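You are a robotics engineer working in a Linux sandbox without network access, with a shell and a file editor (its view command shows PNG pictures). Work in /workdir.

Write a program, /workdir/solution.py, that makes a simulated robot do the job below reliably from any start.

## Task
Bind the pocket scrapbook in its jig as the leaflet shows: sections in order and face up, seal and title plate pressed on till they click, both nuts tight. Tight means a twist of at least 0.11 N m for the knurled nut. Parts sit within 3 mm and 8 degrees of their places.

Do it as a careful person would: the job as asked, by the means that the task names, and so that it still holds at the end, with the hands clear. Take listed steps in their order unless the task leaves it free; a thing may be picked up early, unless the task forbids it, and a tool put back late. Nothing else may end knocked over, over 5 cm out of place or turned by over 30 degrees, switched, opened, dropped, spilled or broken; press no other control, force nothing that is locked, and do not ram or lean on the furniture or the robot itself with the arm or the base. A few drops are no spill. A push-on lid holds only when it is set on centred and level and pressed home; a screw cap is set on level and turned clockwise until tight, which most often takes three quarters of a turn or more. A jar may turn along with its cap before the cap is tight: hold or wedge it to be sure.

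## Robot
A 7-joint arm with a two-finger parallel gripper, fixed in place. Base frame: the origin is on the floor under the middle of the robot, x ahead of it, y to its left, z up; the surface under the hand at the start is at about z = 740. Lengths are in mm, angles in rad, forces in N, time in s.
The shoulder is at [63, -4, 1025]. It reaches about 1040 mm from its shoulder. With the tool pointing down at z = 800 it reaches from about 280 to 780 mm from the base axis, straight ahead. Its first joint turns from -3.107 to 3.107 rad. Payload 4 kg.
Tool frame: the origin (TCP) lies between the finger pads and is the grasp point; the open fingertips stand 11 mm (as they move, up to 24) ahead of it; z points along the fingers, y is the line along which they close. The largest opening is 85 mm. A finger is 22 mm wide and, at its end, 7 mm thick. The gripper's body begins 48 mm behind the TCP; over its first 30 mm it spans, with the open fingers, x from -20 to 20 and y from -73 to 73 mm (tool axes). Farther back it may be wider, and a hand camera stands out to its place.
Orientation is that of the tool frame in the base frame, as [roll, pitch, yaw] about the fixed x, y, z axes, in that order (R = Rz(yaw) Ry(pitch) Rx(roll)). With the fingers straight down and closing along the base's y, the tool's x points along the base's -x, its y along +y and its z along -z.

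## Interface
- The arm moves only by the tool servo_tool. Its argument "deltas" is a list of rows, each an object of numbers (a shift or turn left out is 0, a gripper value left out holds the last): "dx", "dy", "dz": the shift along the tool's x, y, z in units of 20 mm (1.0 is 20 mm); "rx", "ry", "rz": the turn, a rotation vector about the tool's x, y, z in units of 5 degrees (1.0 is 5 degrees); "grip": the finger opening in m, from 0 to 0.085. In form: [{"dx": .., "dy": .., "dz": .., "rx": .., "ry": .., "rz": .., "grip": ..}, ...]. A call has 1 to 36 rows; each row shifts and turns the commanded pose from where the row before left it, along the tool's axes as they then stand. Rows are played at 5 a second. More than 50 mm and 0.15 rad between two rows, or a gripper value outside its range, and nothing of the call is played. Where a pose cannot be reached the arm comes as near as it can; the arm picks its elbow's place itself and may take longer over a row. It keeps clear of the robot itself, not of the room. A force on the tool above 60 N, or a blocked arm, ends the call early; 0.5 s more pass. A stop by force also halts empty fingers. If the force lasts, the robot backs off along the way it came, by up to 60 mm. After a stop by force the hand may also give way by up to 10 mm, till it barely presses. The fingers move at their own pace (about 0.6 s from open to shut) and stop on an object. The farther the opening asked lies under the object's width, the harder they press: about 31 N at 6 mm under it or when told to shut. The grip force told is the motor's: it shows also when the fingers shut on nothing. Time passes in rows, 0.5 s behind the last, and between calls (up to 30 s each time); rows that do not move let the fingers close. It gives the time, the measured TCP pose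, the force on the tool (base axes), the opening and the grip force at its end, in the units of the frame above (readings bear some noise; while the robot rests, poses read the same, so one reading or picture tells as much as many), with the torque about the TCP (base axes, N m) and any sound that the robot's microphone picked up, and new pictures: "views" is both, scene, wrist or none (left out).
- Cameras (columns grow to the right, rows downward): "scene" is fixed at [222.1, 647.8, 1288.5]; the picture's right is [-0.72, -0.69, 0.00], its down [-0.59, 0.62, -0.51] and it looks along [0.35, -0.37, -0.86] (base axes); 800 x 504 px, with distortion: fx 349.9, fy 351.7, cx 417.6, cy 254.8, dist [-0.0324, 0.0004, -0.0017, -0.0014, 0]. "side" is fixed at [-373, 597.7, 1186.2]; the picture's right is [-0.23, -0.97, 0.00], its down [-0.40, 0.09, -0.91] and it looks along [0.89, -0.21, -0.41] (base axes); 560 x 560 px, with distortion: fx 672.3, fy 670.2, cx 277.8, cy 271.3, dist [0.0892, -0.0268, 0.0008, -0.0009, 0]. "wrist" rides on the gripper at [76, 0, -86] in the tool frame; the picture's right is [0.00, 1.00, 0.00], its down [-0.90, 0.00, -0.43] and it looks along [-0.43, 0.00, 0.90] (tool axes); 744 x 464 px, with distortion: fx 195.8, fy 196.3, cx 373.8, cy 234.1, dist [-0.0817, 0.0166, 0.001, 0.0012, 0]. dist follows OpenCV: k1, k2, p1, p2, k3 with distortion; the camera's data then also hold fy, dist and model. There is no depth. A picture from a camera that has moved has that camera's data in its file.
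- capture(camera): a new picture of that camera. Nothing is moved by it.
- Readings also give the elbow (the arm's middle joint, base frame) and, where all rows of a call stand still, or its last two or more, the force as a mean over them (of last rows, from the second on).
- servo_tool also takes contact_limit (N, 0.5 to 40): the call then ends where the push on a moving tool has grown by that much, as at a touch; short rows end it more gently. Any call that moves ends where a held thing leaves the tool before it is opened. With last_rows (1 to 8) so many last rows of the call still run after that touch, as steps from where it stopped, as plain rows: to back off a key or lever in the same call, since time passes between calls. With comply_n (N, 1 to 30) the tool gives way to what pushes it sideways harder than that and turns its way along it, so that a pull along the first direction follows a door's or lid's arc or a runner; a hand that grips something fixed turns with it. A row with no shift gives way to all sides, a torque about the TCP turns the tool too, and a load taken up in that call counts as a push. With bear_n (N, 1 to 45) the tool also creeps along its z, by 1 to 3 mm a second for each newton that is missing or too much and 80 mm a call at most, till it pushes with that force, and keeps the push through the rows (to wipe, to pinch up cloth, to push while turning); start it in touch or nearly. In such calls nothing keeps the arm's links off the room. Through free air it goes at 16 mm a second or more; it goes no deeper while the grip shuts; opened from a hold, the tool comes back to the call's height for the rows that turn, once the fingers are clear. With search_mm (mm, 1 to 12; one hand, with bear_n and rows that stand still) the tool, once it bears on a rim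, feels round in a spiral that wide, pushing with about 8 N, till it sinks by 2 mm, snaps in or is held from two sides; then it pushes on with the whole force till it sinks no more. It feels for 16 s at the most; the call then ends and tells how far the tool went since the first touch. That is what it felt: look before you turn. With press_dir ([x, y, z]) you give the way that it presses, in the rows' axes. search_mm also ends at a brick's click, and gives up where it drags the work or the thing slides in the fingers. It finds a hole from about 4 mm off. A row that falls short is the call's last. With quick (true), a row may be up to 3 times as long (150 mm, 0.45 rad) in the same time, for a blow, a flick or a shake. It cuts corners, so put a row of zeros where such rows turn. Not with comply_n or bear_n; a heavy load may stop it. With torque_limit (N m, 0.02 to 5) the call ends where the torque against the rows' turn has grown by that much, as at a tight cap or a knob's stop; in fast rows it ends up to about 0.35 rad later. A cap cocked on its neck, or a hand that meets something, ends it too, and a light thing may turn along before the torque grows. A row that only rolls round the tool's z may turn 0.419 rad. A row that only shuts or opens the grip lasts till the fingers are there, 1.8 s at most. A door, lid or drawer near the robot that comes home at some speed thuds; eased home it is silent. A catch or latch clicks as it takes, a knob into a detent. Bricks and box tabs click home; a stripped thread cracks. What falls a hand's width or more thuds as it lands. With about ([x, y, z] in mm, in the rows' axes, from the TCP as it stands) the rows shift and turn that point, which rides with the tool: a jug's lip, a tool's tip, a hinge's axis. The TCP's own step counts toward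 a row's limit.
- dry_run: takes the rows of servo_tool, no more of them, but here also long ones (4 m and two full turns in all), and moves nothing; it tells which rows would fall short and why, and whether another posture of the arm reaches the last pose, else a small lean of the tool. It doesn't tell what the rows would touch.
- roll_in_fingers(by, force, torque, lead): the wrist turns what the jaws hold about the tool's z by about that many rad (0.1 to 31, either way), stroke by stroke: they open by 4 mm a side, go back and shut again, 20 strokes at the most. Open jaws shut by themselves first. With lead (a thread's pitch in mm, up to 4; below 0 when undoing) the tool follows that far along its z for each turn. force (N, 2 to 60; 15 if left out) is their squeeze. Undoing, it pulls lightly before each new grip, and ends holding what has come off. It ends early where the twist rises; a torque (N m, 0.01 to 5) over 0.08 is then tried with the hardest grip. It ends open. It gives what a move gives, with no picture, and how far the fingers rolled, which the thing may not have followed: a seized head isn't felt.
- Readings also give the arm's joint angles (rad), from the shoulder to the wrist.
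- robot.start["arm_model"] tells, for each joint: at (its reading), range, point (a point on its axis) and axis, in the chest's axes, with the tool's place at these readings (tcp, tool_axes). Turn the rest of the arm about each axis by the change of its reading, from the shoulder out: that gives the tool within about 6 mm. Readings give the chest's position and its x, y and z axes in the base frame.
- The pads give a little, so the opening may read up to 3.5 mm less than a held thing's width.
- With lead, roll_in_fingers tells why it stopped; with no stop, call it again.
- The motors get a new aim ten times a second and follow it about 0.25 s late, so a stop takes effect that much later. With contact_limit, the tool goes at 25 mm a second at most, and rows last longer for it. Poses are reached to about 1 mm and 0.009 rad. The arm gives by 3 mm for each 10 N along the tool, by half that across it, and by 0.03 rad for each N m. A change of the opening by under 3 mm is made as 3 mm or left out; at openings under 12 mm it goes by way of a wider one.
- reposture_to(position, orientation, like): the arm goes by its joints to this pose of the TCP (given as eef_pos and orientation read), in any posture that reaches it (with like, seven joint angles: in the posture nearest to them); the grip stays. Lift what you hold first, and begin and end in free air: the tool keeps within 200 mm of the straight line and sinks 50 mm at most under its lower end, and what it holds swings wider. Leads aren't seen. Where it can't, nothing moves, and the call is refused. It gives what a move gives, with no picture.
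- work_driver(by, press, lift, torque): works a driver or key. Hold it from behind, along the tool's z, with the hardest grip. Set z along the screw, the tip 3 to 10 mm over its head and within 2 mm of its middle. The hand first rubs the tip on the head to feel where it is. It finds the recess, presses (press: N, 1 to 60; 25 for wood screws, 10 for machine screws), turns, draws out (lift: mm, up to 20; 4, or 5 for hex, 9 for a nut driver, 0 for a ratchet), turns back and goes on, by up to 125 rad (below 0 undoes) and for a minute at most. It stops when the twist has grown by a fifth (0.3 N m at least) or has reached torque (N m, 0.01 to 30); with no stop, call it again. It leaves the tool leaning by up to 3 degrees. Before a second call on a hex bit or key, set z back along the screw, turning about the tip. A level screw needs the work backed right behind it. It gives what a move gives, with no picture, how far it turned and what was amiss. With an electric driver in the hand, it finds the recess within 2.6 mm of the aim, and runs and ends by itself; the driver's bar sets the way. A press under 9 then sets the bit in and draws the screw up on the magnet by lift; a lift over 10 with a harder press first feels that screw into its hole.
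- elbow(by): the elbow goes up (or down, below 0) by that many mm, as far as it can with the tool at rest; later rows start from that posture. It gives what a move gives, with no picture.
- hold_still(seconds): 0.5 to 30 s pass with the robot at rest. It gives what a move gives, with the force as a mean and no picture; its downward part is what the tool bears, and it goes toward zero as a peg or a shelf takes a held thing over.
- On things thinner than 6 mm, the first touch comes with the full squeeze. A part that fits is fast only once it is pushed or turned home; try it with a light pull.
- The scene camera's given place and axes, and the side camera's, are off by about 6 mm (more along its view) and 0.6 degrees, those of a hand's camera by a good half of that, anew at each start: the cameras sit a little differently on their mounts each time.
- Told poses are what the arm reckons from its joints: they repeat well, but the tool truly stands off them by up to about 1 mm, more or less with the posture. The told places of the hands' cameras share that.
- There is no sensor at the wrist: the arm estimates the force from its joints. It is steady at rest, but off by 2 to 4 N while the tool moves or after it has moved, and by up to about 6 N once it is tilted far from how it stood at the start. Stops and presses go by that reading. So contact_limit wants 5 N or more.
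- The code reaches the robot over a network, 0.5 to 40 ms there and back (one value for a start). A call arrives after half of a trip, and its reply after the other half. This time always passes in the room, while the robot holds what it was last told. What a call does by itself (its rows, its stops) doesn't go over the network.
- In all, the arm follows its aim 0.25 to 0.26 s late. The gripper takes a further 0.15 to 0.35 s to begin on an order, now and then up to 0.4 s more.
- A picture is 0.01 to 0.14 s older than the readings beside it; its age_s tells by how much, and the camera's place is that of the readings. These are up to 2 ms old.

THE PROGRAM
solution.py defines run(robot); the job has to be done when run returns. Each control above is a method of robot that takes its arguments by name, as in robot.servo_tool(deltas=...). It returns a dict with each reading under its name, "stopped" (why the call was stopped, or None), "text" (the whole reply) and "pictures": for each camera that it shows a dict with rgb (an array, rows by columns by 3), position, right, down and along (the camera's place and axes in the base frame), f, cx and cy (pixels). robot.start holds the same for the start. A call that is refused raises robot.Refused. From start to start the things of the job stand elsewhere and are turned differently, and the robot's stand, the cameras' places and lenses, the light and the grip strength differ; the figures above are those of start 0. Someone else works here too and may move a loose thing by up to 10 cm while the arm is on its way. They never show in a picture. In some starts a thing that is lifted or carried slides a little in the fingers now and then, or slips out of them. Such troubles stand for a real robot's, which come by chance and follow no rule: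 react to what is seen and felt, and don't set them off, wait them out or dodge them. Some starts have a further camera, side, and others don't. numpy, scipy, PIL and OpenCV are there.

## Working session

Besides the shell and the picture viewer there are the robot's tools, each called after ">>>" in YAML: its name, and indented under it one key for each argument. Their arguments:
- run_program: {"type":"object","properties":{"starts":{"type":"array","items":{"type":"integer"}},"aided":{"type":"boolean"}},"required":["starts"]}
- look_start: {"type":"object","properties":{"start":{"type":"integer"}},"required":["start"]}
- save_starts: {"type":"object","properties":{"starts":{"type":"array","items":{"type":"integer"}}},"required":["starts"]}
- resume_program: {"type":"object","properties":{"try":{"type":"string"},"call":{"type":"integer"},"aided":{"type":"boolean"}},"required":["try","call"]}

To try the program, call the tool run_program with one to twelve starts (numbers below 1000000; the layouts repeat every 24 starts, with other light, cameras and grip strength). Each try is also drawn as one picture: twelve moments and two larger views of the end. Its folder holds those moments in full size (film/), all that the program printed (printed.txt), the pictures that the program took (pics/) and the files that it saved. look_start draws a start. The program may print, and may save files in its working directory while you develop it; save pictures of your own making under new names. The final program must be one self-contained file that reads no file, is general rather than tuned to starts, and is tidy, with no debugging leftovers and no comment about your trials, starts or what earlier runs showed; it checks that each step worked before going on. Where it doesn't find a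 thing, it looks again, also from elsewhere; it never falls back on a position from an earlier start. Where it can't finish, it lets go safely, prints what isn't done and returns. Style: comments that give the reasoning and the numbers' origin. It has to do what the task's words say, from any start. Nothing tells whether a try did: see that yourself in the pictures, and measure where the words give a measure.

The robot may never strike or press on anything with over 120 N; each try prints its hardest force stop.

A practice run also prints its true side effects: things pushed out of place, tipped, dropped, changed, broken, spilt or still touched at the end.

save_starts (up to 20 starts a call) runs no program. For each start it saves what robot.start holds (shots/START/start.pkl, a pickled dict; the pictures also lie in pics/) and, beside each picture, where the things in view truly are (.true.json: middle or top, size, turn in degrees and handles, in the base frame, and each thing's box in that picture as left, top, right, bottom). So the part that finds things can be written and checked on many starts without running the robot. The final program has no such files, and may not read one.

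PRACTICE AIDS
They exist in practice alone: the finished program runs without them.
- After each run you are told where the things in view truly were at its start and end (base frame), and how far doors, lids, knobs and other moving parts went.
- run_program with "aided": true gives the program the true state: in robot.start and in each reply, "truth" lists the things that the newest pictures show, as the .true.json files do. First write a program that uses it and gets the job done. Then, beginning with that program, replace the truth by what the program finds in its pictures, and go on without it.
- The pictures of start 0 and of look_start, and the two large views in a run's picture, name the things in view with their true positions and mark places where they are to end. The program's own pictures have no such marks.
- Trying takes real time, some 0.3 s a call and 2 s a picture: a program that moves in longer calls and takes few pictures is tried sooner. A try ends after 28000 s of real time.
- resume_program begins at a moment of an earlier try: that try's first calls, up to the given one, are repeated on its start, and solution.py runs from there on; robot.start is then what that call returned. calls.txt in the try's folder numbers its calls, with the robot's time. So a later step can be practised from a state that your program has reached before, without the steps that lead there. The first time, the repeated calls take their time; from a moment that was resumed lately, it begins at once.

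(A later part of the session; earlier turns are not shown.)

```bash
cd /workdir; grep -n "== \|SETBACK" runs/084_start314/log.txt | cut -c1-150 | tail -50; awk '/== .*strip/{f=1} f' runs/084_start314/log.txt | cut -c1-180 | head -70
```

```text
1:[0 c0 v0] == find_jig cpu 0
4:[34 c17 v8] == lay_back_cover cpu 6
17:[84 c46 v18] == new cpu 14
33:[141 c86 v38] == thread road map section cpu 27
53:[204 c135 v51] == thread marbled section cpu 31
67:[237 c160 v59] == thread ledger section cpu 34
81:[269 c185 v67] == thread bus ticket section cpu 37
95:[298 c211 v75] == thread postage section cpu 39
125:[395 c269 v89] == thread music section cpu 53
139:[426 c294 v97] == thread blue patterned section cpu 55
153:[457 c321 v105] == thread moth section cpu 58
167:[491 c348 v113] == thread dictionary section cpu 60
203:[610 c423 v130] == thread shell section cpu 80
217:[639 c448 v138] == thread front cover cpu 82
231:[666 c471 v146] == press_on title plate cpu 85
249:[703 c499 v153] == press_on seal cpu 87
268:[743 c531 v161] == thread brass strip cpu 89
312:[824 c603 v183] == screw_on_nut cpu 95
341:[1072 c684 v193] SETBACK the nut isn't tight
393:[1226 c797 v206] SETBACK the nut doesn't go onto its post
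447:[1404 c938 v220] SETBACK the nut doesn't go onto its post
497:[1566 c1066 v229] SETBACK the nut doesn't go onto its post
550:[1716 c1182 v242] SETBACK the nut doesn't go onto its post
562:[1753 c1202 v242] SETBACK the nut isn't tight
571:[1774 c1216 v242] SETBACK the nut isn't tight
582:[1819 c1236 v242] == screw_on_nut cpu 156
624:[1943 c1340 v251] SETBACK the nut doesn't go onto its post
670:[2067 c1441 v260] SETBACK the nut doesn't go onto its post
703:[2300 c1524 v270] SETBACK the nut isn't tight
730:[2383 c1577 v291] SETBACK found no way to take the nut
739:[2431 c1596 v291] SETBACK the nut isn't tight
781:[2591 c1684 v317] SETBACK found no way to take the nut
816:[2719 c1751 v345] SETBACK found no way to take the nut
[743 c531 v161] == thread brass strip cpu 89
[748 c536 v163]   bookfit 2 [-0.07  0.72] 0.5 sup 0.69 shown 0.97
[750 c538 v164]   note brass strip [('(-33.2,121.7,754.4 y-77.7 t0.6)', 0.93)]
[756 c540 v165]   note brass strip [('(-33.4,120.9,752.8 y-77.9 t0.5)', 0.93)]
[758 c542 v166]   locate q 0.86 (-33.3,121.1,754.0 y-78.0 t0.0) from (-33.4,120.9,752.8 y-77.9 t0.5)
[759 c543 v166]  grasp brass strip (-33.3,121.1,754.0 y-78.0 t0.0) side 90 lean [0. 0.] roll -49 cover 7.5 open 25 at [0. 0.] doubt 1.4
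[764 c547 v166]   grip 6 15.9 [-0.8, -0.8, 1.4]
[764 c548 v167]   hold [-0.63  0.39 -0.02] [-0.63  0.04 -0.56] sup 0.87 0.88 op 15.9
[765 c550 v168]   bookfit 1 [-0.62 -2.01] 0.3 sup 0.68 shown 0.97
[773 c552 v169]   hold [-0.63  0.39 -0.02] [-0.63  0.04 -0.56] sup 0.63 0.71 op 15.9
[773 c552 v169]   bookfit 1 [-0.64 -0.4 ] -0.1 sup 0.73 shown 0.4
[778 c556 v169]   feel slide_on True above goal 5.8 side [-0.01  0.47] F [0.9, -0.7, 2.0]
[779 c558 v170]   hold [-0.63  0.39 -0.02] [-0.63  0.04 -0.56] sup 0.63 0.66 op 15.9
[781 c560 v171]   hold [-0.63  0.39 -0.02] [-0.63  0.04 -0.56] sup 0.7 0.68 op 15.9
[781 c560 v171]   bookfit 1 [-0.56 -0.61] -0.1 sup 0.68 shown 0.41
[784 c562 v171]   feel slide_on True above goal 5.4 side [-0.41  0.27] F [-0.4, -1.7, 0.0]
[785 c564 v172]   hold [-0.63  0.39 -0.02] [-0.63  0.04 -0.56] sup 0.58 0.68 op 15.9
[786 c566 v173]   hold [-0.63  0.39 -0.02] [-0.63  0.04 -0.56] sup 0.67 0.71 op 15.9
[786 c566 v173]   bookfit 1 [-0.45 -0.88] -0.1 sup 0.69 shown 0.41
[792 c571 v173]   offer (0, -1.1, 0) (-17.7,-0.6,843.2 y91.0 t0.7) goal (-17.6,-0.9,827.8 y91.1 t0.6)
[794 c572 v173]   feel slide_on True above goal 5.4 side [-0.31  0.47] F [-2.2, -1.7, 0.9]
[795 c574 v174]   hold [-0.63  0.39 -0.02] [-0.63  0.04 -0.56] sup 0.63 0.68 op 15.9
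[797 c576 v175]   hold [ 0.55  0.36 -0.14] [-0.38 -0.06 -0.48] sup 0.53 0.71 op 15.9
[797 c576 v175]   bookfit 1 [-0.41 -0.51] -0.3 sup 0.72 shown 0.4
[798 c577 v175]   offer (0, 1.1, 0) (-18.5,1.4,843.8 y91.0 t0.3) goal (-18.8,1.4,827.9 y91.0 t0.4)
[800 c578 v175]   feel slide_on True above goal 5.8 side [0.95 0.4 ] F [0.2, -1.8, 0.4]
[801 c580 v176]   hold [ 0.55  0.36 -0.14] [-0.38 -0.06 -0.48] sup 0.64 0.74 op 15.9
[802 c582 v177]   hold [ 0.55  0.36 -0.14] [-0.38 -0.06 -0.48] sup 0.62 0.67 op 15.9
[802 c582 v177]   bookfit 1 [-0.38 -0.54] -0.1 sup 0.76 shown 0.4
[804 c583 v177]   offer (-1.1, 0, 0) (-19.8,0.5,843.7 y91.0 t0.6) goal (-19.9,0.3,827.9 y91.0 t0.4)
[805 c584 v177]   feel slide_on False above goal -0.1 side [ 0.15 -0.  ] F [-0.5, -3.9, 0.7]
[805 c585 v178]   hold MOVED [ 0.78 -0.92 -0.1 ] [-2.57  0.03 -0.45] sup 0.63 0.81 op 15.9
[807 c587 v179]   hold MOVED [ 0.26 -2.52 -6.36] [-5.09  0.06 -0.08] sup 0.57 0.8 op 15.9
[809 c589 v180]   hold [ 0.26 -2.52 -6.36] [-5.09  0.06 -0.08] sup 0.53 0.62 op 15.9
[809 c589 v180]   bookfit 1 [-1.   -0.92] -0.3 sup 0.78 shown 0.4
[811 c591 v180]   offer (1.1, 0, 0) (-17.1,1.1,850.4 y90.6 t5.1) goal (-17.4,1.3,834.3 y90.6 t5.1)
[813 c592 v180]   feel slide_on False above goal 2.3 side [0.1  0.26] F [-1.3, -1.5, 2.9]
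[813 c593 v181]   hold [ 0.26 -2.52 -6.36] [-5.09  0.06 -0.08] sup 0.71 0.77 op 15.9
[813 c593 v181]   bookfit 1 [-1.26 -0.93] -0.2 sup 0.79 shown 0.39
[814 c594 v181]   feel slide_on True above goal 5.5 side [-0.1   0.16] F [1.8, 0.6, 1.2]
[817 c599 v183]   on_book [-1.47 -0.21  2.2 ] [ 1.88 -1.31 -0.1 ] sup 0.53 q 0.36
[822 c601 v183]   feel touch True above goal 5.7 side [-0.48  0.21] F [-0.1, -1.1, 4.2]
[822 c601 v183]  TOUCH 1.7
[823 c602 v183]   bear 10 (-15.1,1.3,836.1 y90.5 t0.3) [-1.2, -2.7, 10.2] False
[824 c603 v183] == screw_on_nut cpu 95
[830 c608 v185]   bookfit 2 [-0.95 -0.07] -0.5 sup 0.6 shown 0.94
[833 c610 v186]   note nut [('(-149.0,150.2,750.5 y0.4 t0.0)', 0.7)]
[838 c612 v187]   note nut [('(-149.5,148.3,750.4 y0.4 t0.0)', 0.76)]
[839 c614 v188]   locate q 0.78 (-149.5,148.3,750.5 y0.4 t0.0) from (-149.5,148.3,750.4 y0.4 t0.0)
[840 c615 v188]  grasp nut (-149.5,148.3,750.5 y0.4 t0.0) side 0 lean [0. 0.] roll -71 cover 9.0 open 30 at [0. 0.] doubt 4.7
[844 c617 v188]   feel reach_down True above goal 8.0 side [0.13 0.27] F [0.5, -2.5, 0.4]
[845 c618 v188]   reach_down True (-149.5,148.3,749.6 y0.4 t0.0) over goal 0.1
[846 c619 v188]   grip 6 15.5 [-1.4, -0.1, -0.7]
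[846 c620 v189]   hold [-0.33  0.   -0.12] [ 0.09 -0.    0.41] seen [-1.29  0.65 -0.04] sup 0.92 0.77 op 15.5
[850 c623 v190]   bookfit WEAK 1 [-0.5  -1.59] -0.7 sup 0.41 shown 0.66
[852 c624 v190]  REFIND BOOK
[856 c629 v192]   search (0.2,1.3,755.8 y0.7 t0.0) 0.59 1.0
[863 c631 v193]   hold [-0.33  0.   -0.12] [ 0.09 -0.    0.41] seen [-1.29  0.65 -0.04] sup 0.64 0.64 op 15.5
[863 c631 v193]   bookfit 1 [-0.84 -1.2 ] -0.9 sup 0.73 shown 0.47
[864 c632 v193]   offer (0, 0, 0) (-18.8,36.4,854.5 y60.1 t0.0) goal (-19.1,36.4,836.9 y60.2 t0.1)
[867 c634 v193]   feel set_nut True above goal 8.8 side [-0.31  0.37] F [0.2, -2.1, 2.4]
[872 c638 v193]   feel set_nut True above goal 10.0 side [ 0.37 -0.2 ] F [-1.3, -1.7, 0.5]
[873 c639 v193]   bear 8 (-17.5,37.6,843.9 y60.1 t0.3) [0.9, -1.1, 5.7] False
[883 c647 v193]   feel set_nut True above goal 8.1 side [-0.08 -0.02] F [-0.4, -2.8, 2.2]
[884 c648 v193]   bear 8 (-18.2,37.7,843.6 y60.4 t0.2) [-1.5, -4.1, 7.5] False
[888 c651 v193]   feel set_nut True above goal 5.2 side [0.23 0.13] F [-0.7, -0.7, 3.3]
[889 c652 v193]   bear 8 (-19.5,35.4,840.9 y60.4 t0.2) [-1.8, -2.1, 7.2] False
[934 c659 v193]   roll (-20.1,34.5,841.2 y-99.6 t0.4) [-0.09, -0.1, -0.05] op 24.1 sw 0.37 j7 -2.445 ['fingers rolled: 10.001', 'strokes: 4']
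[936 c661 v193]   elbow 0.37
[986 c669 v193]   roll (-20.3,34.1,841.2 y-99.8 t0.4) [0.1, 0.18, 0.03] op 24.1 sw 0.31 j7 -2.489 ['fingers rolled: 10.001', 'strokes: 4']
```

View /workdir/runs/084_start314/film.png

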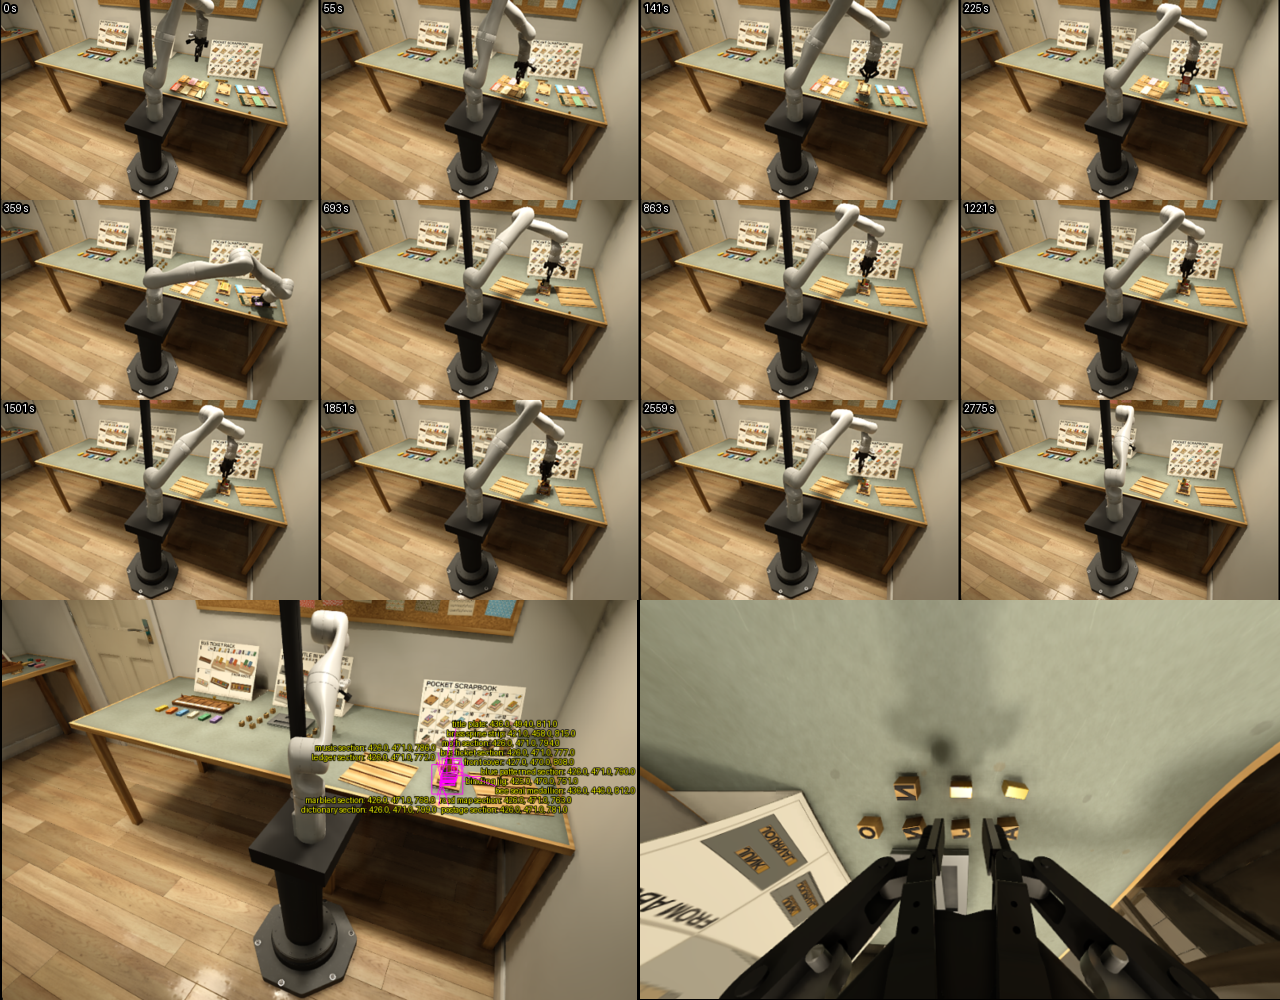

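```bash
cd /workdir; wc -l src/*; grep -n "def " src/60_job.py
```

```text
    14 src/00_head.py
   375 src/10_camera.py
    58 src/15_search.py
   188 src/20_arm.py
   620 src/30_parts.py
   110 src/40_book.py
   280 src/50_stock.py
   163 src/57_grasp.py
   951 src/60_job.py
  2759 total
30:def leaning(part, pose):
36:    def __init__(self, robot):
49:    def travel(self, goal, **options):
57:    def lowest(self, tool):
66:    def carry(self, goal):
78:    def look_from(self, place):
83:    def lookout(self, point, offset=(0, 0, 0)):
88:    def look_closely(self, point, offset=(0, 0, 0)):
93:    def jig_guesses(self, views):
104:    def find_jig(self):
123:    def calibrate(self, guess, high):
141:    def rests(self, part):
149:    def survey_boards(self):
168:    def find(self, part):
190:    def plan(self, part, track):
200:    def glimpse(self, part, track, grasp):
216:    def close_in(self, wanted):
255:    def reach_down(self, track, grasp):
279:    def grip_on(self, track, grasp):
292:    def lift(self, track, grasp):
305:    def take(self, part):
313:    def holding(self):
316:    def check_hold(self, view, first=False):
340:    def tool_for(self, pose):
343:    def let_go(self):
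347:    def spare_places(self):
360:    def put_down(self, pose, back=Pose(0 * UP)):
367:    def set_aside(self):
384:    def fits_book(self):
395:    def fetch(self, part):
408:    def roomy_place(self, lean, *other_holds):
431:    def tip_back(self, lean, back=Pose(0 * UP)):
439:    def set_right(self):
457:    def drag_ends(self, part, pose, relief):
476:    def wipe_for(self, part, pose, end, opening, relief):
496:    def wipe(self, part, pose, end, relief):
507:    def shove_for(self, part, pose, way, relief):
530:    def shove(self, part, pose, end, relief):
539:    def drag(self, part, track):
558:    def placing_poses(self, part):
563:    def view_book(self, part):
576:    def measure_book(self, part):
593:    def reseat_book(self, jig):
617:    def past_load(self, view):
620:    def refind_book(self):
638:    def book_is_there(self, view):
649:    def offer(self, part, height, nudge=(0, 0, 0)):
653:        def seated():
675:    def short_of(self, seated):
678:    def lay_back_cover(self):
696:    def slide_on(self, part):
713:    def lies_home(self, part):
729:    def fell_home(self, part):
741:    def thread(self, part):
751:    def touch(self, point):
759:    def push_down(self, point, forces):
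768:    def look_at_seal(self):
777:    def align_seal(self, grasp):
799:    def press_on(self, part):
821:    def set_nut(self):
850:    def round_post(self, point):
856:    def nut_is_on(self):
869:    def screw_on_nut(self):
895:    def recover(self):
912:    def attempt(self, step, *arguments):
929:    def withdraw(self):
939:def run(robot):
```

```bash
cd /workdir; sed -n 470,760p src/60_job.py
```

```text
            if choose_grasp(part, end, stock, relief, most=90):
                yield end
            else:
                others.append(end)
        yield from sorted(others, key=lambda end: 400 * end.tilt + level_gap(end.p, SHOULDER) / 4)

    def wipe_for(self, part, pose, end, opening, relief):
        """The tool's pose with the fingertips on the part, from where they can draw it to end; None if there is none."""
        way = at_height(end.p - pose.p, 0)
        # Pressed near its high edge, a leaning part would take along what it leans on.
        spots = [-unit(pose.R[2] * (1, 1, 0))] * (pose.tilt > 0.04) + [np.zeros(3), unit(way) @ pose.R]
        spots += [heading(angle) for angle in 2 * half_turn(45)] * part.small
        yaws = [bearing(pose.p - SHOULDER), *(pose.yaw + 2 * half_turn(45))]  # in a gap, the fingers line up with it
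        for yaw, spot, degrees in itertools.product(yaws, spots, range(0, 51, 10)):
            spot, R = 0.6 * spot * (*part.half, 0), downward(yaw) @ turn((0, math.radians(degrees), 0))
            start = Pose(pose(spot) - R @ (-FINGER_HALF * (degrees > 0), 0, fingertip(opening)), R)
            shifts = [50 * UP, end(spot) - pose(spot), *np.linspace(0, way, round(np.linalg.norm(way) / 12) + 1)]
            tools = [start.shifted(shift) for shift in shifts]
            if all(map(in_reach, tools)) and crowding(tools[:3], opening, pose(spot), self.stock, 5) < 20:
                hand = np.vstack([tool(hand_points(opening)) for tool in tools])
                # A touch from the side is enough to tip the book, so the hand keeps 5 mm off it.
                if (relief.depth(hand) < (1.5 if part.small else 10)
                        and np.all(self.book.height_at(hand, 5) <= np.maximum(hand[:, 2], JIG_TOP + BRACKET_HEIGHT))):
                    return start
        return None

    def wipe(self, part, pose, end, relief):
        """Draws the part to end by fingertips pressed on its face. False if the hand has no room for that."""
        arm, opening = self.arm, 20 if min(part.half) > 20 else 0
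        if not (start := self.wipe_for(part, pose, end, opening, relief)):
            return False
        self.travel(start.shifted(50 * UP), grip=opening)
        # Fingers that stop much higher than the part was seen have met something else.
        if arm.feel(start.shifted(-12 * UP), step=4) and self.short_of(start) < (4 if part.small else 10):
            arm.wipe(at_height(end.p - pose.p, 0), 9.0)
        return True

    def shove_for(self, part, pose, way, relief):
        """The tool's poses for pushing a board this way by the middle of an edge, with shut fingers; None if it can't."""
        along = unit(way) @ pose.R
        if np.abs(along[:2]).min() > 0.3:  # pushed at a corner, it would only turn
            return None
        axis = np.argmax(np.abs(along[:2]))
        back, points = -np.sign(along[axis]) * np.eye(3)[axis], hand_points(0)
        away = unit(np.cross(UP, pose.R[:, 2]))  # a turn about this leans the hand away from what props the board
        for degrees, quarters in itertools.product(range(0, 41, 10), (1, 3, 0, 2)):
            tool = Pose(pose.p, turn(away * math.radians(degrees)) @ downward(pose.yaw + quarters * math.pi / 2))
            # The leading tip starts 3 mm under the face and 2.5 mm off the edge; pictures tell both to 1.5 mm.
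            tips = pose.local(tool(tip_points(0)))
            shift = -tips[tips @ back < (tips @ back).min() + 1].mean(0) - 3 * UP
            hand = pose.local(tool(points)) + shift
            start = tool.shifted(pose.R @ (shift + back * (part.half[axis] + 2.5 - (hand[hand[:, 2] < 1] @ back).min())))
            tools = [start.shifted(shift) for shift in np.linspace(4 * unit(way), way, 12)]
            room = -relief.depth(np.vstack([tool(points) for tool in tools]))
            if (min(room, -relief.depth(start(points))) > 0.5 and crowding(tools[::11], 0, pose.p, self.stock, 5) < 20
                    and all(map(in_reach, [start.shifted(50 * UP), *tools]))):
                # The edge sinks as it comes off its prop, so the fingers go on nearly as low as they can.
                return [start] + [tool.shifted(-0.75 * room * UP) for tool in tools[::11]]
        return None

    def shove(self, part, pose, end, relief):
        """Pushes a board to end by its edge. False if the hand has no room for that."""
        if not (tools := self.shove_for(part, pose, at_height(end.p - pose.p, 0), relief)):
            return False
        self.travel(tools[0].shifted(50 * UP), grip=0)
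        if not self.arm.feel(tools[0], step=4):
            self.arm.move(*tools[1:], step=3, contact_limit=2 * TOUCH)
        return True

    def drag(self, part, track):
        """Moves a part that no grasp gets at to where one does. Fingertips slip on one that leans, so that is pushed."""
        stock, pose = self.stock, track.pose
        relief = Relief(stock, pose.p)
        on_book = part.small and self.book.height_at(pose.p)  # the light book would slide along
        for means in (self.shove,) * leaning(part, pose) + (self.wipe,) * (not on_book):
            for end in self.drag_ends(part, pose, relief):
                if means(part, pose, end, relief):
                    self.dragged.append((pose, at_height(end.p - pose.p, 0)))
                    self.arm.rise(30)
                    stock.forget(part, track)
                    stock.last_seen, self.searched = end, []
                    stock.note(self.look_closely(end.p), part, end.p, 130, self.rests(part))
                    return
        track.strikes += 1
        track.failed.clear()

    # ------------------------------------------------------------ keeping track of the book

    def placing_poses(self, part):
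        """Poses over the book with the hand turned as it is when it sets this part."""
        book = self.book.pose
        return [Pose(at_height(book.p, OVER_POSTS + 20), book.R @ downward(side)) for side in part.sides]

    def view_book(self, part):
        """Looks at the book from two sides. With the hand turned as it is for the part, the arm's errors cancel."""
        arm, poses = self.arm, self.placing_poses(part)
        if any(alike(arm.aim.at_height(pose.p[2]), pose, 45, 0.6) for pose in poses) and arm.opening > 20:
            arm.move(arm.aim.at_height(poses[0].p[2]), step=20)
        else:
            self.travel(min(poses, key=lambda pose: abs(stance(pose)[0])), grip=70)
        first = arm.look()
        aside = min((arm.aim.R[:, 1], -arm.aim.R[:, 1]), key=lambda way: way @ self.book.pose.R @ (1, 1, 0))
        arm.move(arm.aim.shifted(45 * aside - 30 * arm.aim.R[:, 0]))
        self.book_views = [first, arm.look()]
        return self.book_views

    def measure_book(self, part):
        """Makes sure of the book's pose, and that it lies between the brackets."""
        book = self.book
        for _ in range(2):
            if not any(alike(view.tool, pose, 45, 0.6) for view in self.book_views for pose in self.placing_poses(part)):
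                self.view_book(part)
            fit = book.fit(self.book_views, book.pose)
            if book.bears_out(fit):
                book.stand_at(fit.pose)
                break
            self.refind_book()
        # With one end of the jig hidden, a bracket can pass for the plate's edge, so a look from the side has to agree.
        if book.layers and book.left_jig(views := self.book_views or self.view_book(part)):
            if jig := book.left_jig(views + self.view_book(BACK)):
                self.reseat_book(jig)
                raise Setback("the book has left its jig")

    def reseat_book(self, jig):
        """Lifts the book back between the brackets. The fingers go down beside it till they hold the back cover."""
        arm, book, width = self.arm, self.book, 2 * BACK.half[0]
        holds = [Pose(fingertip(width) * UP, downward(side)) for side in Section.sides]
        hold = min(holds, key=lambda hold: abs(stance(book.pose @ hold)[0]))
        self.travel((book.pose @ hold).shifted(POST_HEIGHT * UP), grip=72)
        arm.feel((book.pose @ hold).shifted(-12 * UP), step=5)
        # They stop on the jig or on a bracket, and reach farther as they shut.
        height = self.short_of(book.pose @ hold) + fingertip(width) - fingertip(72)
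        if height > BRACKET_HEIGHT + 2:
            raise Setback("the fingers don't get round the book")
        hold = hold.shifted((height + 0.5) * UP)
        arm.move(book.pose @ hold)
        arm.grip(width - 10)
        clear = BRACKET_HEIGHT + 7  # without the nuts, the back cover sags on its posts
        for nudge in BRACKET_NUDGES:
            seated = jig.shifted(jig.R @ nudge) @ hold
            arm.move(arm.aim.at_height(seated.p[2] + clear + 3), step=4)
            arm.settle(seated.shifted(clear * UP))
            if arm.feel(seated.shifted(-11 * UP), step=2) and self.short_of(seated) < 2.8:
                break
        arm.grip(72)
        book.stand_at(jig)

    def past_load(self, view):
        return view.without((self.arm.pose @ self.held)(self.grasp.part.corners())) if self.grasp else view

    def refind_book(self):
        """Looks for the book from high up and from two sides. True if someone has moved it."""
        arm, book = self.arm, self.book
        before, R = book.pose, arm.aim.R if self.grasp else downward(book.pose.yaw + math.pi / 2)
        self.book_views = []
        for height in (OVER_POSTS + 55, OVER_POSTS + 55, OVER_POSTS + 130):
            arm.move(arm.aim.at_height(height))
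            expected, views = book.pose, []
            for side in (-50, 50):
                arm.move(Pose(at_height(expected.p + R @ (-85, side, 0), height), R))
                views.append(self.past_load(arm.look()))
            fit = book.search(views)
            if fit.support > 0.5:
                book.stand_at(fit.pose)
                if level_gap(fit.pose.p, expected.p) < 15:
                    return not alike(book.pose, before, 3, 0.04)
        raise Setback("the book is not in sight")

    def book_is_there(self, view):
        """Whether a picture past the held part shows the book where it was. If not, the hand goes to look for it."""
        fit = self.book.fit([self.past_load(view)], self.book.pose)
        if not self.wary or fit.shown < 0.15 or self.book.bears_out(fit):
            return True
        self.arm.rise(12, step=6)
        self.wary = self.refind_book()
        return False

    # ------------------------------------------------------------ building the book

    def offer(self, part, height, nudge=(0, 0, 0)):
        """Holds the part this high over its seat, lined up with it; returns the tool's pose at the seat."""
        arm, book = self.arm, self.book

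        def seated():
            return self.tool_for(book.seat(part).shifted(book.pose.R @ nudge).spun(self.spin))

        if not self.grasp:
            self.measure_book(part)
            self.fetch(part)
            self.wary, way = True, at_height(seated().p - arm.aim.p, 0)
            if np.linalg.norm(way) > GATE:
                gate = seated().shifted(-GATE * unit(way))
                self.carry(gate.at_height(self.lowest(gate)))
            self.book_is_there(arm.look())
        for _ in range(3):
            self.fetch(part)
            tool = seated().shifted(height * UP)
            self.carry(tool.at_height(max(tool.p[2] + 3, min(self.lowest(tool), tool.p[2] + 8))))
            view = arm.look()
            self.check_hold(view)
            if self.fits_book() and self.book_is_there(view):
                arm.settle(seated().shifted(height * UP))
                return seated()
        raise Setback(f"the book or the {part.name} doesn't stay in its place")

    def short_of(self, seated):
        return self.arm.pose.p[2] - seated.p[2]

    def lay_back_cover(self):
        arm, book = self.arm, self.book
        for nudge in BRACKET_NUDGES:
            seated = self.offer(BACK, BRACKET_HEIGHT + 3, nudge)
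            if arm.feel(seated.shifted(-6 * UP), step=2) and self.short_of(seated) < 2.8:
                break
            arm.rise(12)
        else:
            raise Setback("the back cover doesn't go between the brackets")
        self.let_go()
        fit = BACK.fit(self.view_book(BACK), book.seat(BACK), ASKEW)
        # On a bracket's top one side would lie 5 mm high, a tilt of 0.045 at the least.
        if fit.quality < BACK.least or not alike(fit.pose, book.seat(BACK), 2.5, 0.025):
            self.stock.put(BACK, self.track, fit.pose)
            raise Setback("the back cover doesn't lie between the brackets")
        book.layers.append(BACK)
        book.stand_at(fit.pose)

    def slide_on(self, part):
        arm, free = self.arm, POST_HEIGHT - self.book.top
        for nudge in NUDGES:
            seated = self.offer(part, free + 3, nudge)
            # A board that misses one post only turns between the fingers, and too lightly to be felt.
            if arm.feel(seated.shifted((free - 6) * UP), step=2) or self.check_hold(view := arm.look()):
                arm.rise(12, step=6)
                self.check_hold(arm.look())
            elif self.book_is_there(view):
                break
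        else:
            raise Setback(f"the {part.name} doesn't go onto the posts")
        # The fingertips reach under the part, so it slides the last few mm by itself.
        tips = seated(hand_points(round(arm.opening)))[:, 2].min()
        arm.feel(seated.shifted(max(JIG_TOP + self.book.top + 1 - tips, 0) * UP), step=5)
        self.let_go()

    def lies_home(self, part):
        """Whether a board lies flat in the book. One that has stuck on the posts is pushed down."""
        book = self.book
        for _ in range(3):
            views, seat = self.view_book(part), book.seat(part)
            fit = part.on_book(views, seat)
            if fit.support < 0.4 or not book.on_posts(part, fit.pose):
                return False
            if alike(fit.pose, seat, 2.2, 0.05):
                return True
            # The pictures show it stuck, or leave it open whether this is the board beneath.
            height = self.push_down(book.pose((POSTS[0, 0] + 3, 0, book.top + part.thick)), [10])
            if height < 2:
                return height > -0.7 * part.thick
        return False

    def fell_home(self, part):
        """Whether a board that left the fingers over the posts has gone down on them, and not beside them."""
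        book, stock, last = self.book, self.stock, self.stock.last_seen
        if self.grasp or not last or not book.on_posts(part, last):
            return False
        for track in stock.note(self.look_closely(last.p), part, last.p, 130, self.rests(part)):
            if book.on_posts(part, track.pose):
                stock.forget(part, track)
            elif track.quality > 0.68 and stock.likeliest(part) == (part, track):
                return False
        return self.lies_home(part)

    def thread(self, part):
        """Gets a board or the strip onto the posts and down."""
        if not self.fell_home(part):
            self.slide_on(part)
            self.stock.last_seen = self.book.seat(part)
            if not self.lies_home(part):
                self.refind_book()
                raise Setback(f"the {part.name} doesn't lie flat in the book")
        self.book.layers.append(part)

    def touch(self, point):
        """Comes down on a point of the book with shut fingers; returns how much higher they meet it."""
        arm, self.book_views = self.arm, []
        tool = Pose(point + fingertip(0) * UP, downward(bearing(arm.aim.R[:, 0])))
        self.travel(tool.at_height(OVER_POSTS + fingertip(0)), grip=0)
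        arm.feel(tool.shifted(-4 * UP), step=3)
        return self.short_of(tool)

    def push_down(self, point, forces):
        """Presses on a point of the book, harder and harder until a click is heard. Returns what touch does."""
```

```bash
cd /workdir; sed -n 760,951p src/60_job.py; cat src/40_book.py
```

```text
        """Presses on a point of the book, harder and harder until a click is heard. Returns what touch does."""
        height = self.touch(point)
        for force in forces:
            if not self.arm.clicked:
                self.arm.bear(force)
        self.arm.rise(15)
        return height

    def look_at_seal(self):
        """The pose of the seal in its frame. With the fingers hanging beside the book, the camera gets near it."""
        seat, R = self.book.seat(SEAL), downward(self.book.pose.yaw + math.pi / 2)
        self.travel(Pose(seat.p + 60 * UP - R @ CAMERA_ON_HAND, R), grip=50)
        view = self.arm.look()
        if SEAL.likeness(view, seat) < 0.5:
            raise Setback("the seal doesn't lie face up in its frame")
        return SEAL.close_up(view, seat)

    def align_seal(self, grasp):
        """Takes the seal again where it lies askew, and turns it by strokes that keep the fingers off the posts."""
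        arm, seat = self.arm, self.book.seat(SEAL)
        for _ in range(4):
            pose = self.look_at_seal()
            error = wrap(pose.yaw - seat.yaw)
            if abs(error) < math.radians(4.5) and level_gap(pose.p, seat.p) < 2.2:
                return
            strokes = math.ceil(abs(error) / math.radians(55)) or 1
            for point in [pose.p] + [seat.p] * (strokes - 1):
                # Higher than before, so that the jaws close on the seal and not on the frame.
                start, end = (grasp.over(Pose.level(p, seat.yaw + way * error / strokes / 2), 3)
                              for p, way in ((point, 1), (seat.p, -1)))
                self.travel(start.shifted(12 * UP), grip=grasp.opening)
                arm.feel(start)
                arm.grip(SEAL.width - 10)
                arm.rise(4)
                arm.settle(end.shifted(4 * UP))
                arm.feel(end, step=2)
                arm.grip(grasp.opening)
        raise Setback("the seal doesn't stay upright in its frame")

    def press_on(self, part):
        """The fingers can't follow an emblem into its frame, so they set it there and then press on its top."""
        arm, book = self.arm, self.book
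        for _ in range(3):
            seated = self.offer(part, 6)
            arm.clicked = False
            if arm.feel(seated.shifted(-12 * UP), step=2):
                break
            arm.rise(26)
        else:
            raise Setback(f"the {part.name} doesn't meet the front cover")
        grasp = self.grasp
        self.let_go()
        self.stock.last_seen = book.seat(part)
        if part is SEAL:
            self.align_seal(grasp)
        self.push_down(book.seat(part).p, (12, 24, 33))  # a push fit takes 30 N at the most
        if not arm.clicked:
            raise Setback(f"the {part.name} doesn't click")
        arm.clicked = False
        book.emblems.append(part)

    def set_nut(self):
        """Sets a nut on the next post, where it drops 5 mm over the cone before its thread takes.

        Once it has dropped it must not be lifted, for it would take the light book along. So the post's tip is first
        felt with the nut's face: that height tells a drop, however the nut sits in the fingers.
        """
        arm, free = self.arm, POST_HEIGHT - self.book.top
        seated = self.offer(NUT, free + 8)
        aside = seated.shifted(seated.R @ (0, 5.3, 0))
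        arm.move(aside.shifted((free + 8) * UP))
        if not arm.feel(aside, step=2) or self.short_of(seated) < free - 3.5:
            raise Setback("the nut meets no post")
        tip = seated.at_height(arm.pose.p[2])
        for nudge in NUT_NUDGES:
            tool = tip.shifted(tip.R @ nudge)
            arm.move(arm.aim.at_height(tip.p[2] + 3))
            arm.settle(tool.shifted(3 * UP))
            if arm.feel(tool.shifted(-free * UP), step=2):
                arm.bear(8)
            if self.short_of(tip) < -8:  # both ends look alike, but wrong way up it slides right down the post
                arm.move(arm.aim.at_height(tip.p[2] + 5), step=3)
                self.set_right()
                raise Setback("the nut's thread doesn't take")
            if self.short_of(tip) < -2.5:
                self.stock.last_seen = arm.pose @ self.held
                self.let_go()
                return
        raise Setback("the nut doesn't go onto its post")

    def round_post(self, point):
        """The tool's pose for turning a nut. The fingers sweep over the seal, which stands 4 mm over the strip."""
        height = JIG_TOP + self.book.top + 7 + fingertip(NUT.width)
        # A stroke turns the hand clockwise by 2.4 rad. Near the last joint's end the hand would wander and tip the book.
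        return Pose(at_height(point, height), downward(bearing(point - SHOULDER) + 1.0))

    def nut_is_on(self):
        """Whether the nut that was last seen over the next post is on it. The jaws tell by its width."""
        arm, last, post = self.arm, self.stock.last_seen, self.book.seat(NUT).p
        if self.grasp or not last or level_gap(last.p, post) > 4:
            return False
        self.push_down(post, [8])
        self.travel(self.round_post(post).shifted(25 * UP), grip=30)
        arm.feel(self.round_post(post), step=5)
        arm.grip(NUT.width - 4)
        found = arm.opening > NUT.width - 2.5
        arm.grip(26)
        return found

    def screw_on_nut(self):
        arm, book, stock = self.arm, self.book, self.stock
        if not self.nut_is_on():
            self.set_nut()
        post, felt = book.seat(NUT).p, stock.last_seen.p
        for _ in range(7):  # it takes six turns
            tool = self.round_post((post + felt) / 2)
            arm.move(arm.aim.at_height(tool.p[2] + 15), step=8)
            arm.raise_elbow()
            arm.move(tool.shifted(15 * UP))
            arm.settle(tool)
            arm.roll(by=10, lead=NUT_PITCH, torque=NUT_TORQUE)
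            felt, stopped = arm.pose.p, arm.stopped
            arm.grip(26)  # a stiff nut can leave the jaws shut
            if stopped:
                break
        slipped_at = re.search(r"at about ([\d.]+) N m", stopped)
        twist = NUT_TORQUE if "torque asked" in stopped else float(slipped_at[1]) if slipped_at else 0.0
        if twist < 1.2 * TIGHT or self.touch(post) > 2.5:
            raise Setback("the nut isn't tight")
        arm.rise(15)
        book.nuts.append(POSTS[len(book.nuts)])
        stock.disturbed.discard(NUT)

    # ------------------------------------------------------------ setbacks

    def recover(self):
        """After a setback: notes where a lost part went, lifts the hand clear, and sets down what it holds."""
        arm, strained, self.book_views = self.arm, self.arm.strained or self.arm.flipped(), []
        if self.grasp and (not self.holding() or "left the tool" in arm.stopped):
            self.stock.last_seen, self.grasp = arm.pose @ self.held, None
        if not self.grasp and arm.reply["grip_force"] > 3:  # jaws that have shut on a post would lift the book
            arm.grip(arm.opening + 10)
        with contextlib.suppress(Setback):
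            clear = self.lowest(arm.aim) if self.grasp else OVER_POSTS + fingertip(0)
            arm.feel(arm.aim.at_height(max(clear, arm.aim.p[2])), step=5)
            if strained:
                arm.move(arm.aim.at_height(SHOULDER[2] - 40))
        if strained or arm.strained:
            arm.straighten()
        if self.grasp:
            self.set_aside()

    def attempt(self, step, *arguments):
        """Tries a step until it works. Returns None then, and otherwise what stood in its way."""
        patience = 12
        while patience > 0:
            try:
                step(*arguments)
                self.stock.last_seen = None
                return None
            except Exception as setback:  # a call that is refused, or a fit with no solution, is one too
                reason = str(setback)
                patience -= 4 if isinstance(setback, Missing) else 1
            for _ in range(3):
                    self.recover()
                    break
        return reason

    def withdraw(self):
        """Lets go of what the hand may still hold, once that rests on something, and lifts the hand clear."""
        with contextlib.suppress(Setback):
            if self.grasp:
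                self.arm.feel(self.arm.aim.at_height(TABLE), step=5)
                self.let_go()
        with contextlib.suppress(Setback):
            self.arm.move(self.arm.aim.at_height(max(self.arm.aim.p[2], OVER_POSTS + 100)))


def run(robot):
    job = Job(robot)
    steps = [("finding the jig", job.find_jig), ("back cover", job.lay_back_cover),
             ("telling the sections apart", job.survey_boards),
             *((board.name, job.thread, board) for board in BOARDS),
             ("title plate", job.press_on, PLATE), ("seal", job.press_on, SEAL), ("brass strip", job.thread, STRIP),
             ("first nut", job.screw_on_nut), ("second nut", job.screw_on_nut),
             ("making sure that the book is in its jig", job.measure_book, NUT)]
    trouble = None
    while steps and not (trouble := job.attempt(*steps[0][1:])):
        steps.pop(0)
    job.withdraw()
    print(f"Stopped, as {trouble}. Not done: {', '.join(step[0] for step in steps)}." if steps else "The scrapbook is bound.")


# ---------------------------------------------------------------- the book in its jig

class Book:
    """pose is the middle of the back cover's underside; it has 0.6 mm of play in the jig."""

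    def __init__(self, pose):
        self.pose = pose
        self.layers = []  # what lies on the posts, from the back cover up
        self.emblems = []
        self.nuts = []  # the posts that have one

    @property
    def top(self):
        return sum(part.thick for part in self.layers)

    def stand_at(self, pose):
        self.pose = Pose.level(at_height(pose.p, JIG_TOP), pose.yaw)

    def seat(self, part):
        """Where the part goes next."""
        place = POSTS[len(self.nuts), :2] if part is NUT else part.place
        return self.pose @ Pose((*place, self.top + part.thick))

    def height_at(self, points, margin=0.0):
        """The top of the jig or the book, widened by margin, under each point; 0 beside them."""
        x, y, _ = np.moveaxis(self.pose.local(points), -1, 0)
        wide, long = np.abs(x) - margin, np.abs(y) - margin
        tops = [JIG_TOP * ((wide < 50) & (long < 75)),
                (JIG_TOP + BRACKET_HEIGHT) * ((wide < 37) & (long < 63) & (np.abs(y) + margin > 36))]
        if self.layers:
            boards = sum(part.thick for part in self.layers if part is not STRIP)
            tops.append((JIG_TOP + boards) * ((wide < 28) & (long < 54)))
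            tops += [(JIG_TOP + boards + part.thick) * (np.abs(x - part.place[0]) < part.half[0] + margin)
                     * (np.abs(y - part.place[1]) < part.half[1] + margin)
                     for part in self.emblems + [STRIP] * (STRIP in self.layers)]
            tops += [(JIG_TOP + POST_HEIGHT) * (np.hypot(x - px, y - py) < margin + (8 if k < len(self.nuts) else 2.5))
                     for k, (px, py, _) in enumerate(POSTS)]
        return np.max(tops, 0)

    def stack_shape(self, eye):
        """The posts count most; what lies on them may be half a millimetre off."""
        outlines = [posts_shape(eye, self.top + 1, POST_HEIGHT - 5)]
        for layer in range(len(self.layers) - 1 - (self.layers[-1] is STRIP), len(self.layers)):
            part = self.layers[layer]
            origin = np.array([*part.place, sum(p.thick for p in self.layers[:layer + 1])])
            rim = part.board(eye - origin) if part is BACK else rectangle(part.half).upper_rim(eye - origin)
            outlines.append(rim.moved(origin, 0.4))
        return joined(outlines)

    def shape(self, eye):
        """The book with as much of the jig as it doesn't hide."""
        jig = jig_shape(eye)
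        if not self.layers:
            return jig
        middles = jig.points.mean(1)
        sight = (eye - middles) / (eye[2] - middles[:, 2:])
        passing = middles + sight * (np.linspace(6, max(self.top, 6), 8)[:, None, None] - middles[:, 2:])
        hidden = ((np.abs(passing[..., 0]) < 29) & (np.abs(passing[..., 1]) < 55)).any(0)
        return jig.only(~hidden).moved(0, 0.15) + self.stack_shape(eye)

    def fit(self, views, guess):
        return Fit(views, self.shape, guess, (3, 3, 0.7, 0.001, 0.001, 0.05))

    def bears_out(self, fit):
        """Whether a fit shows the book about where it was. Stray edges give a support of 0.35 at the most."""
        return fit.support > 0.5 and alike(fit.pose, self.pose, 3.5, 0.04)

    def search(self, views):
        """The best fit within 200 mm of where it stood."""
        outlines = [(JIG_PLATE + JIG_BRACKETS if self.top < 15 else JIG_PLATE, 1.0)]
        outlines += [(rectangle(BACK.half), self.top)] * bool(self.layers)
        guesses, yaws = [self.pose], self.pose.yaw + half_turn(3) - math.pi / 2
        for view, (outline, height) in itertools.product(views, outlines):
            plan = Plan(view, at_height(self.pose.p, JIG_TOP + height), 270, 1.3)
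            guesses += [pose.at_height(JIG_TOP) for pose in plan.matches(outline, yaws, 0.2, 25, 4)]
        fits = [Fit(views, self.shape, guess, (5, 5, 0.7, 0.001, 0.001, 0.1), (8, 5, 3, 2, 1.5)) for guess in guesses]
        return max(fits, key=lambda fit: fit.support * min(fit.shown, 0.7))

    def left_jig(self, views):
        """The jig's own pose if the book has left its brackets, otherwise None. Between them the two agree to 2 mm."""
        guesses, yaws = [self.pose], self.pose.yaw + half_turn(3) - math.pi / 2
        views = [view.without(self.pose(box_corners((-28, 28), (-54, 54), (0, self.top)))) for view in views]
        for view in views:
            guesses += Plan(view, self.pose.p, 140, 1.3).matches(JIG_PLATE, yaws, 0.15, 15, 3)
        fits = [Fit(views, jig_shape, guess, (5, 5, 0.7, 0.001, 0.001, 0.1), (8, 5, 3, 2, 1.5)) for guess in guesses]
        jig = max(fits, key=lambda fit: fit.support ** 2 * min(fit.shown, 0.5))
        return jig.pose if jig.support > 0.6 and not alike(jig.pose, self.pose, 4, 0.05) else None

    def on_posts(self, part, pose):
        """Whether the posts go through the holes of a board at this pose."""
        seat, own = self.seat(part), POSTS - (*part.place, 0)
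        return all(level_gap(hole, post) < 3 for hole, post in zip(part.nearest(pose, seat)(own), seat(own)))

    def explains(self, part, pose, eye):
        """Whether what looks like a loose part at this pose, seen from eye, is rather the jig or the book."""
        under = pose(part.underside())
        if (self.height_at(under, -4) - under[:, 2]).max() > 6:
            return True
        if pose.p[2] < min(self.height_at(pose.p, -3), JIG_TOP + self.top) - 2:
            return True
        top = JIG_TOP + self.top
        if part in (NUT, *NUT.upset):
            sight = [self.pose.local(pose.along_sight(eye, z).p) for z in np.linspace(top, JIG_TOP + POST_HEIGHT, 4)]
            # A nut that is screwed on looks, with the strip's end behind it, like a tipped one beside the post.
            return any(level_gap(point, post) < (20 if k < len(self.nuts) else 9)
                       for point in sight for k, post in enumerate(POSTS))
        return (isinstance(part, Section) and level_gap(pose.along_sight(eye, top).p, self.pose.p) < 8
                and pose.p[2] < top + 2.5)
```

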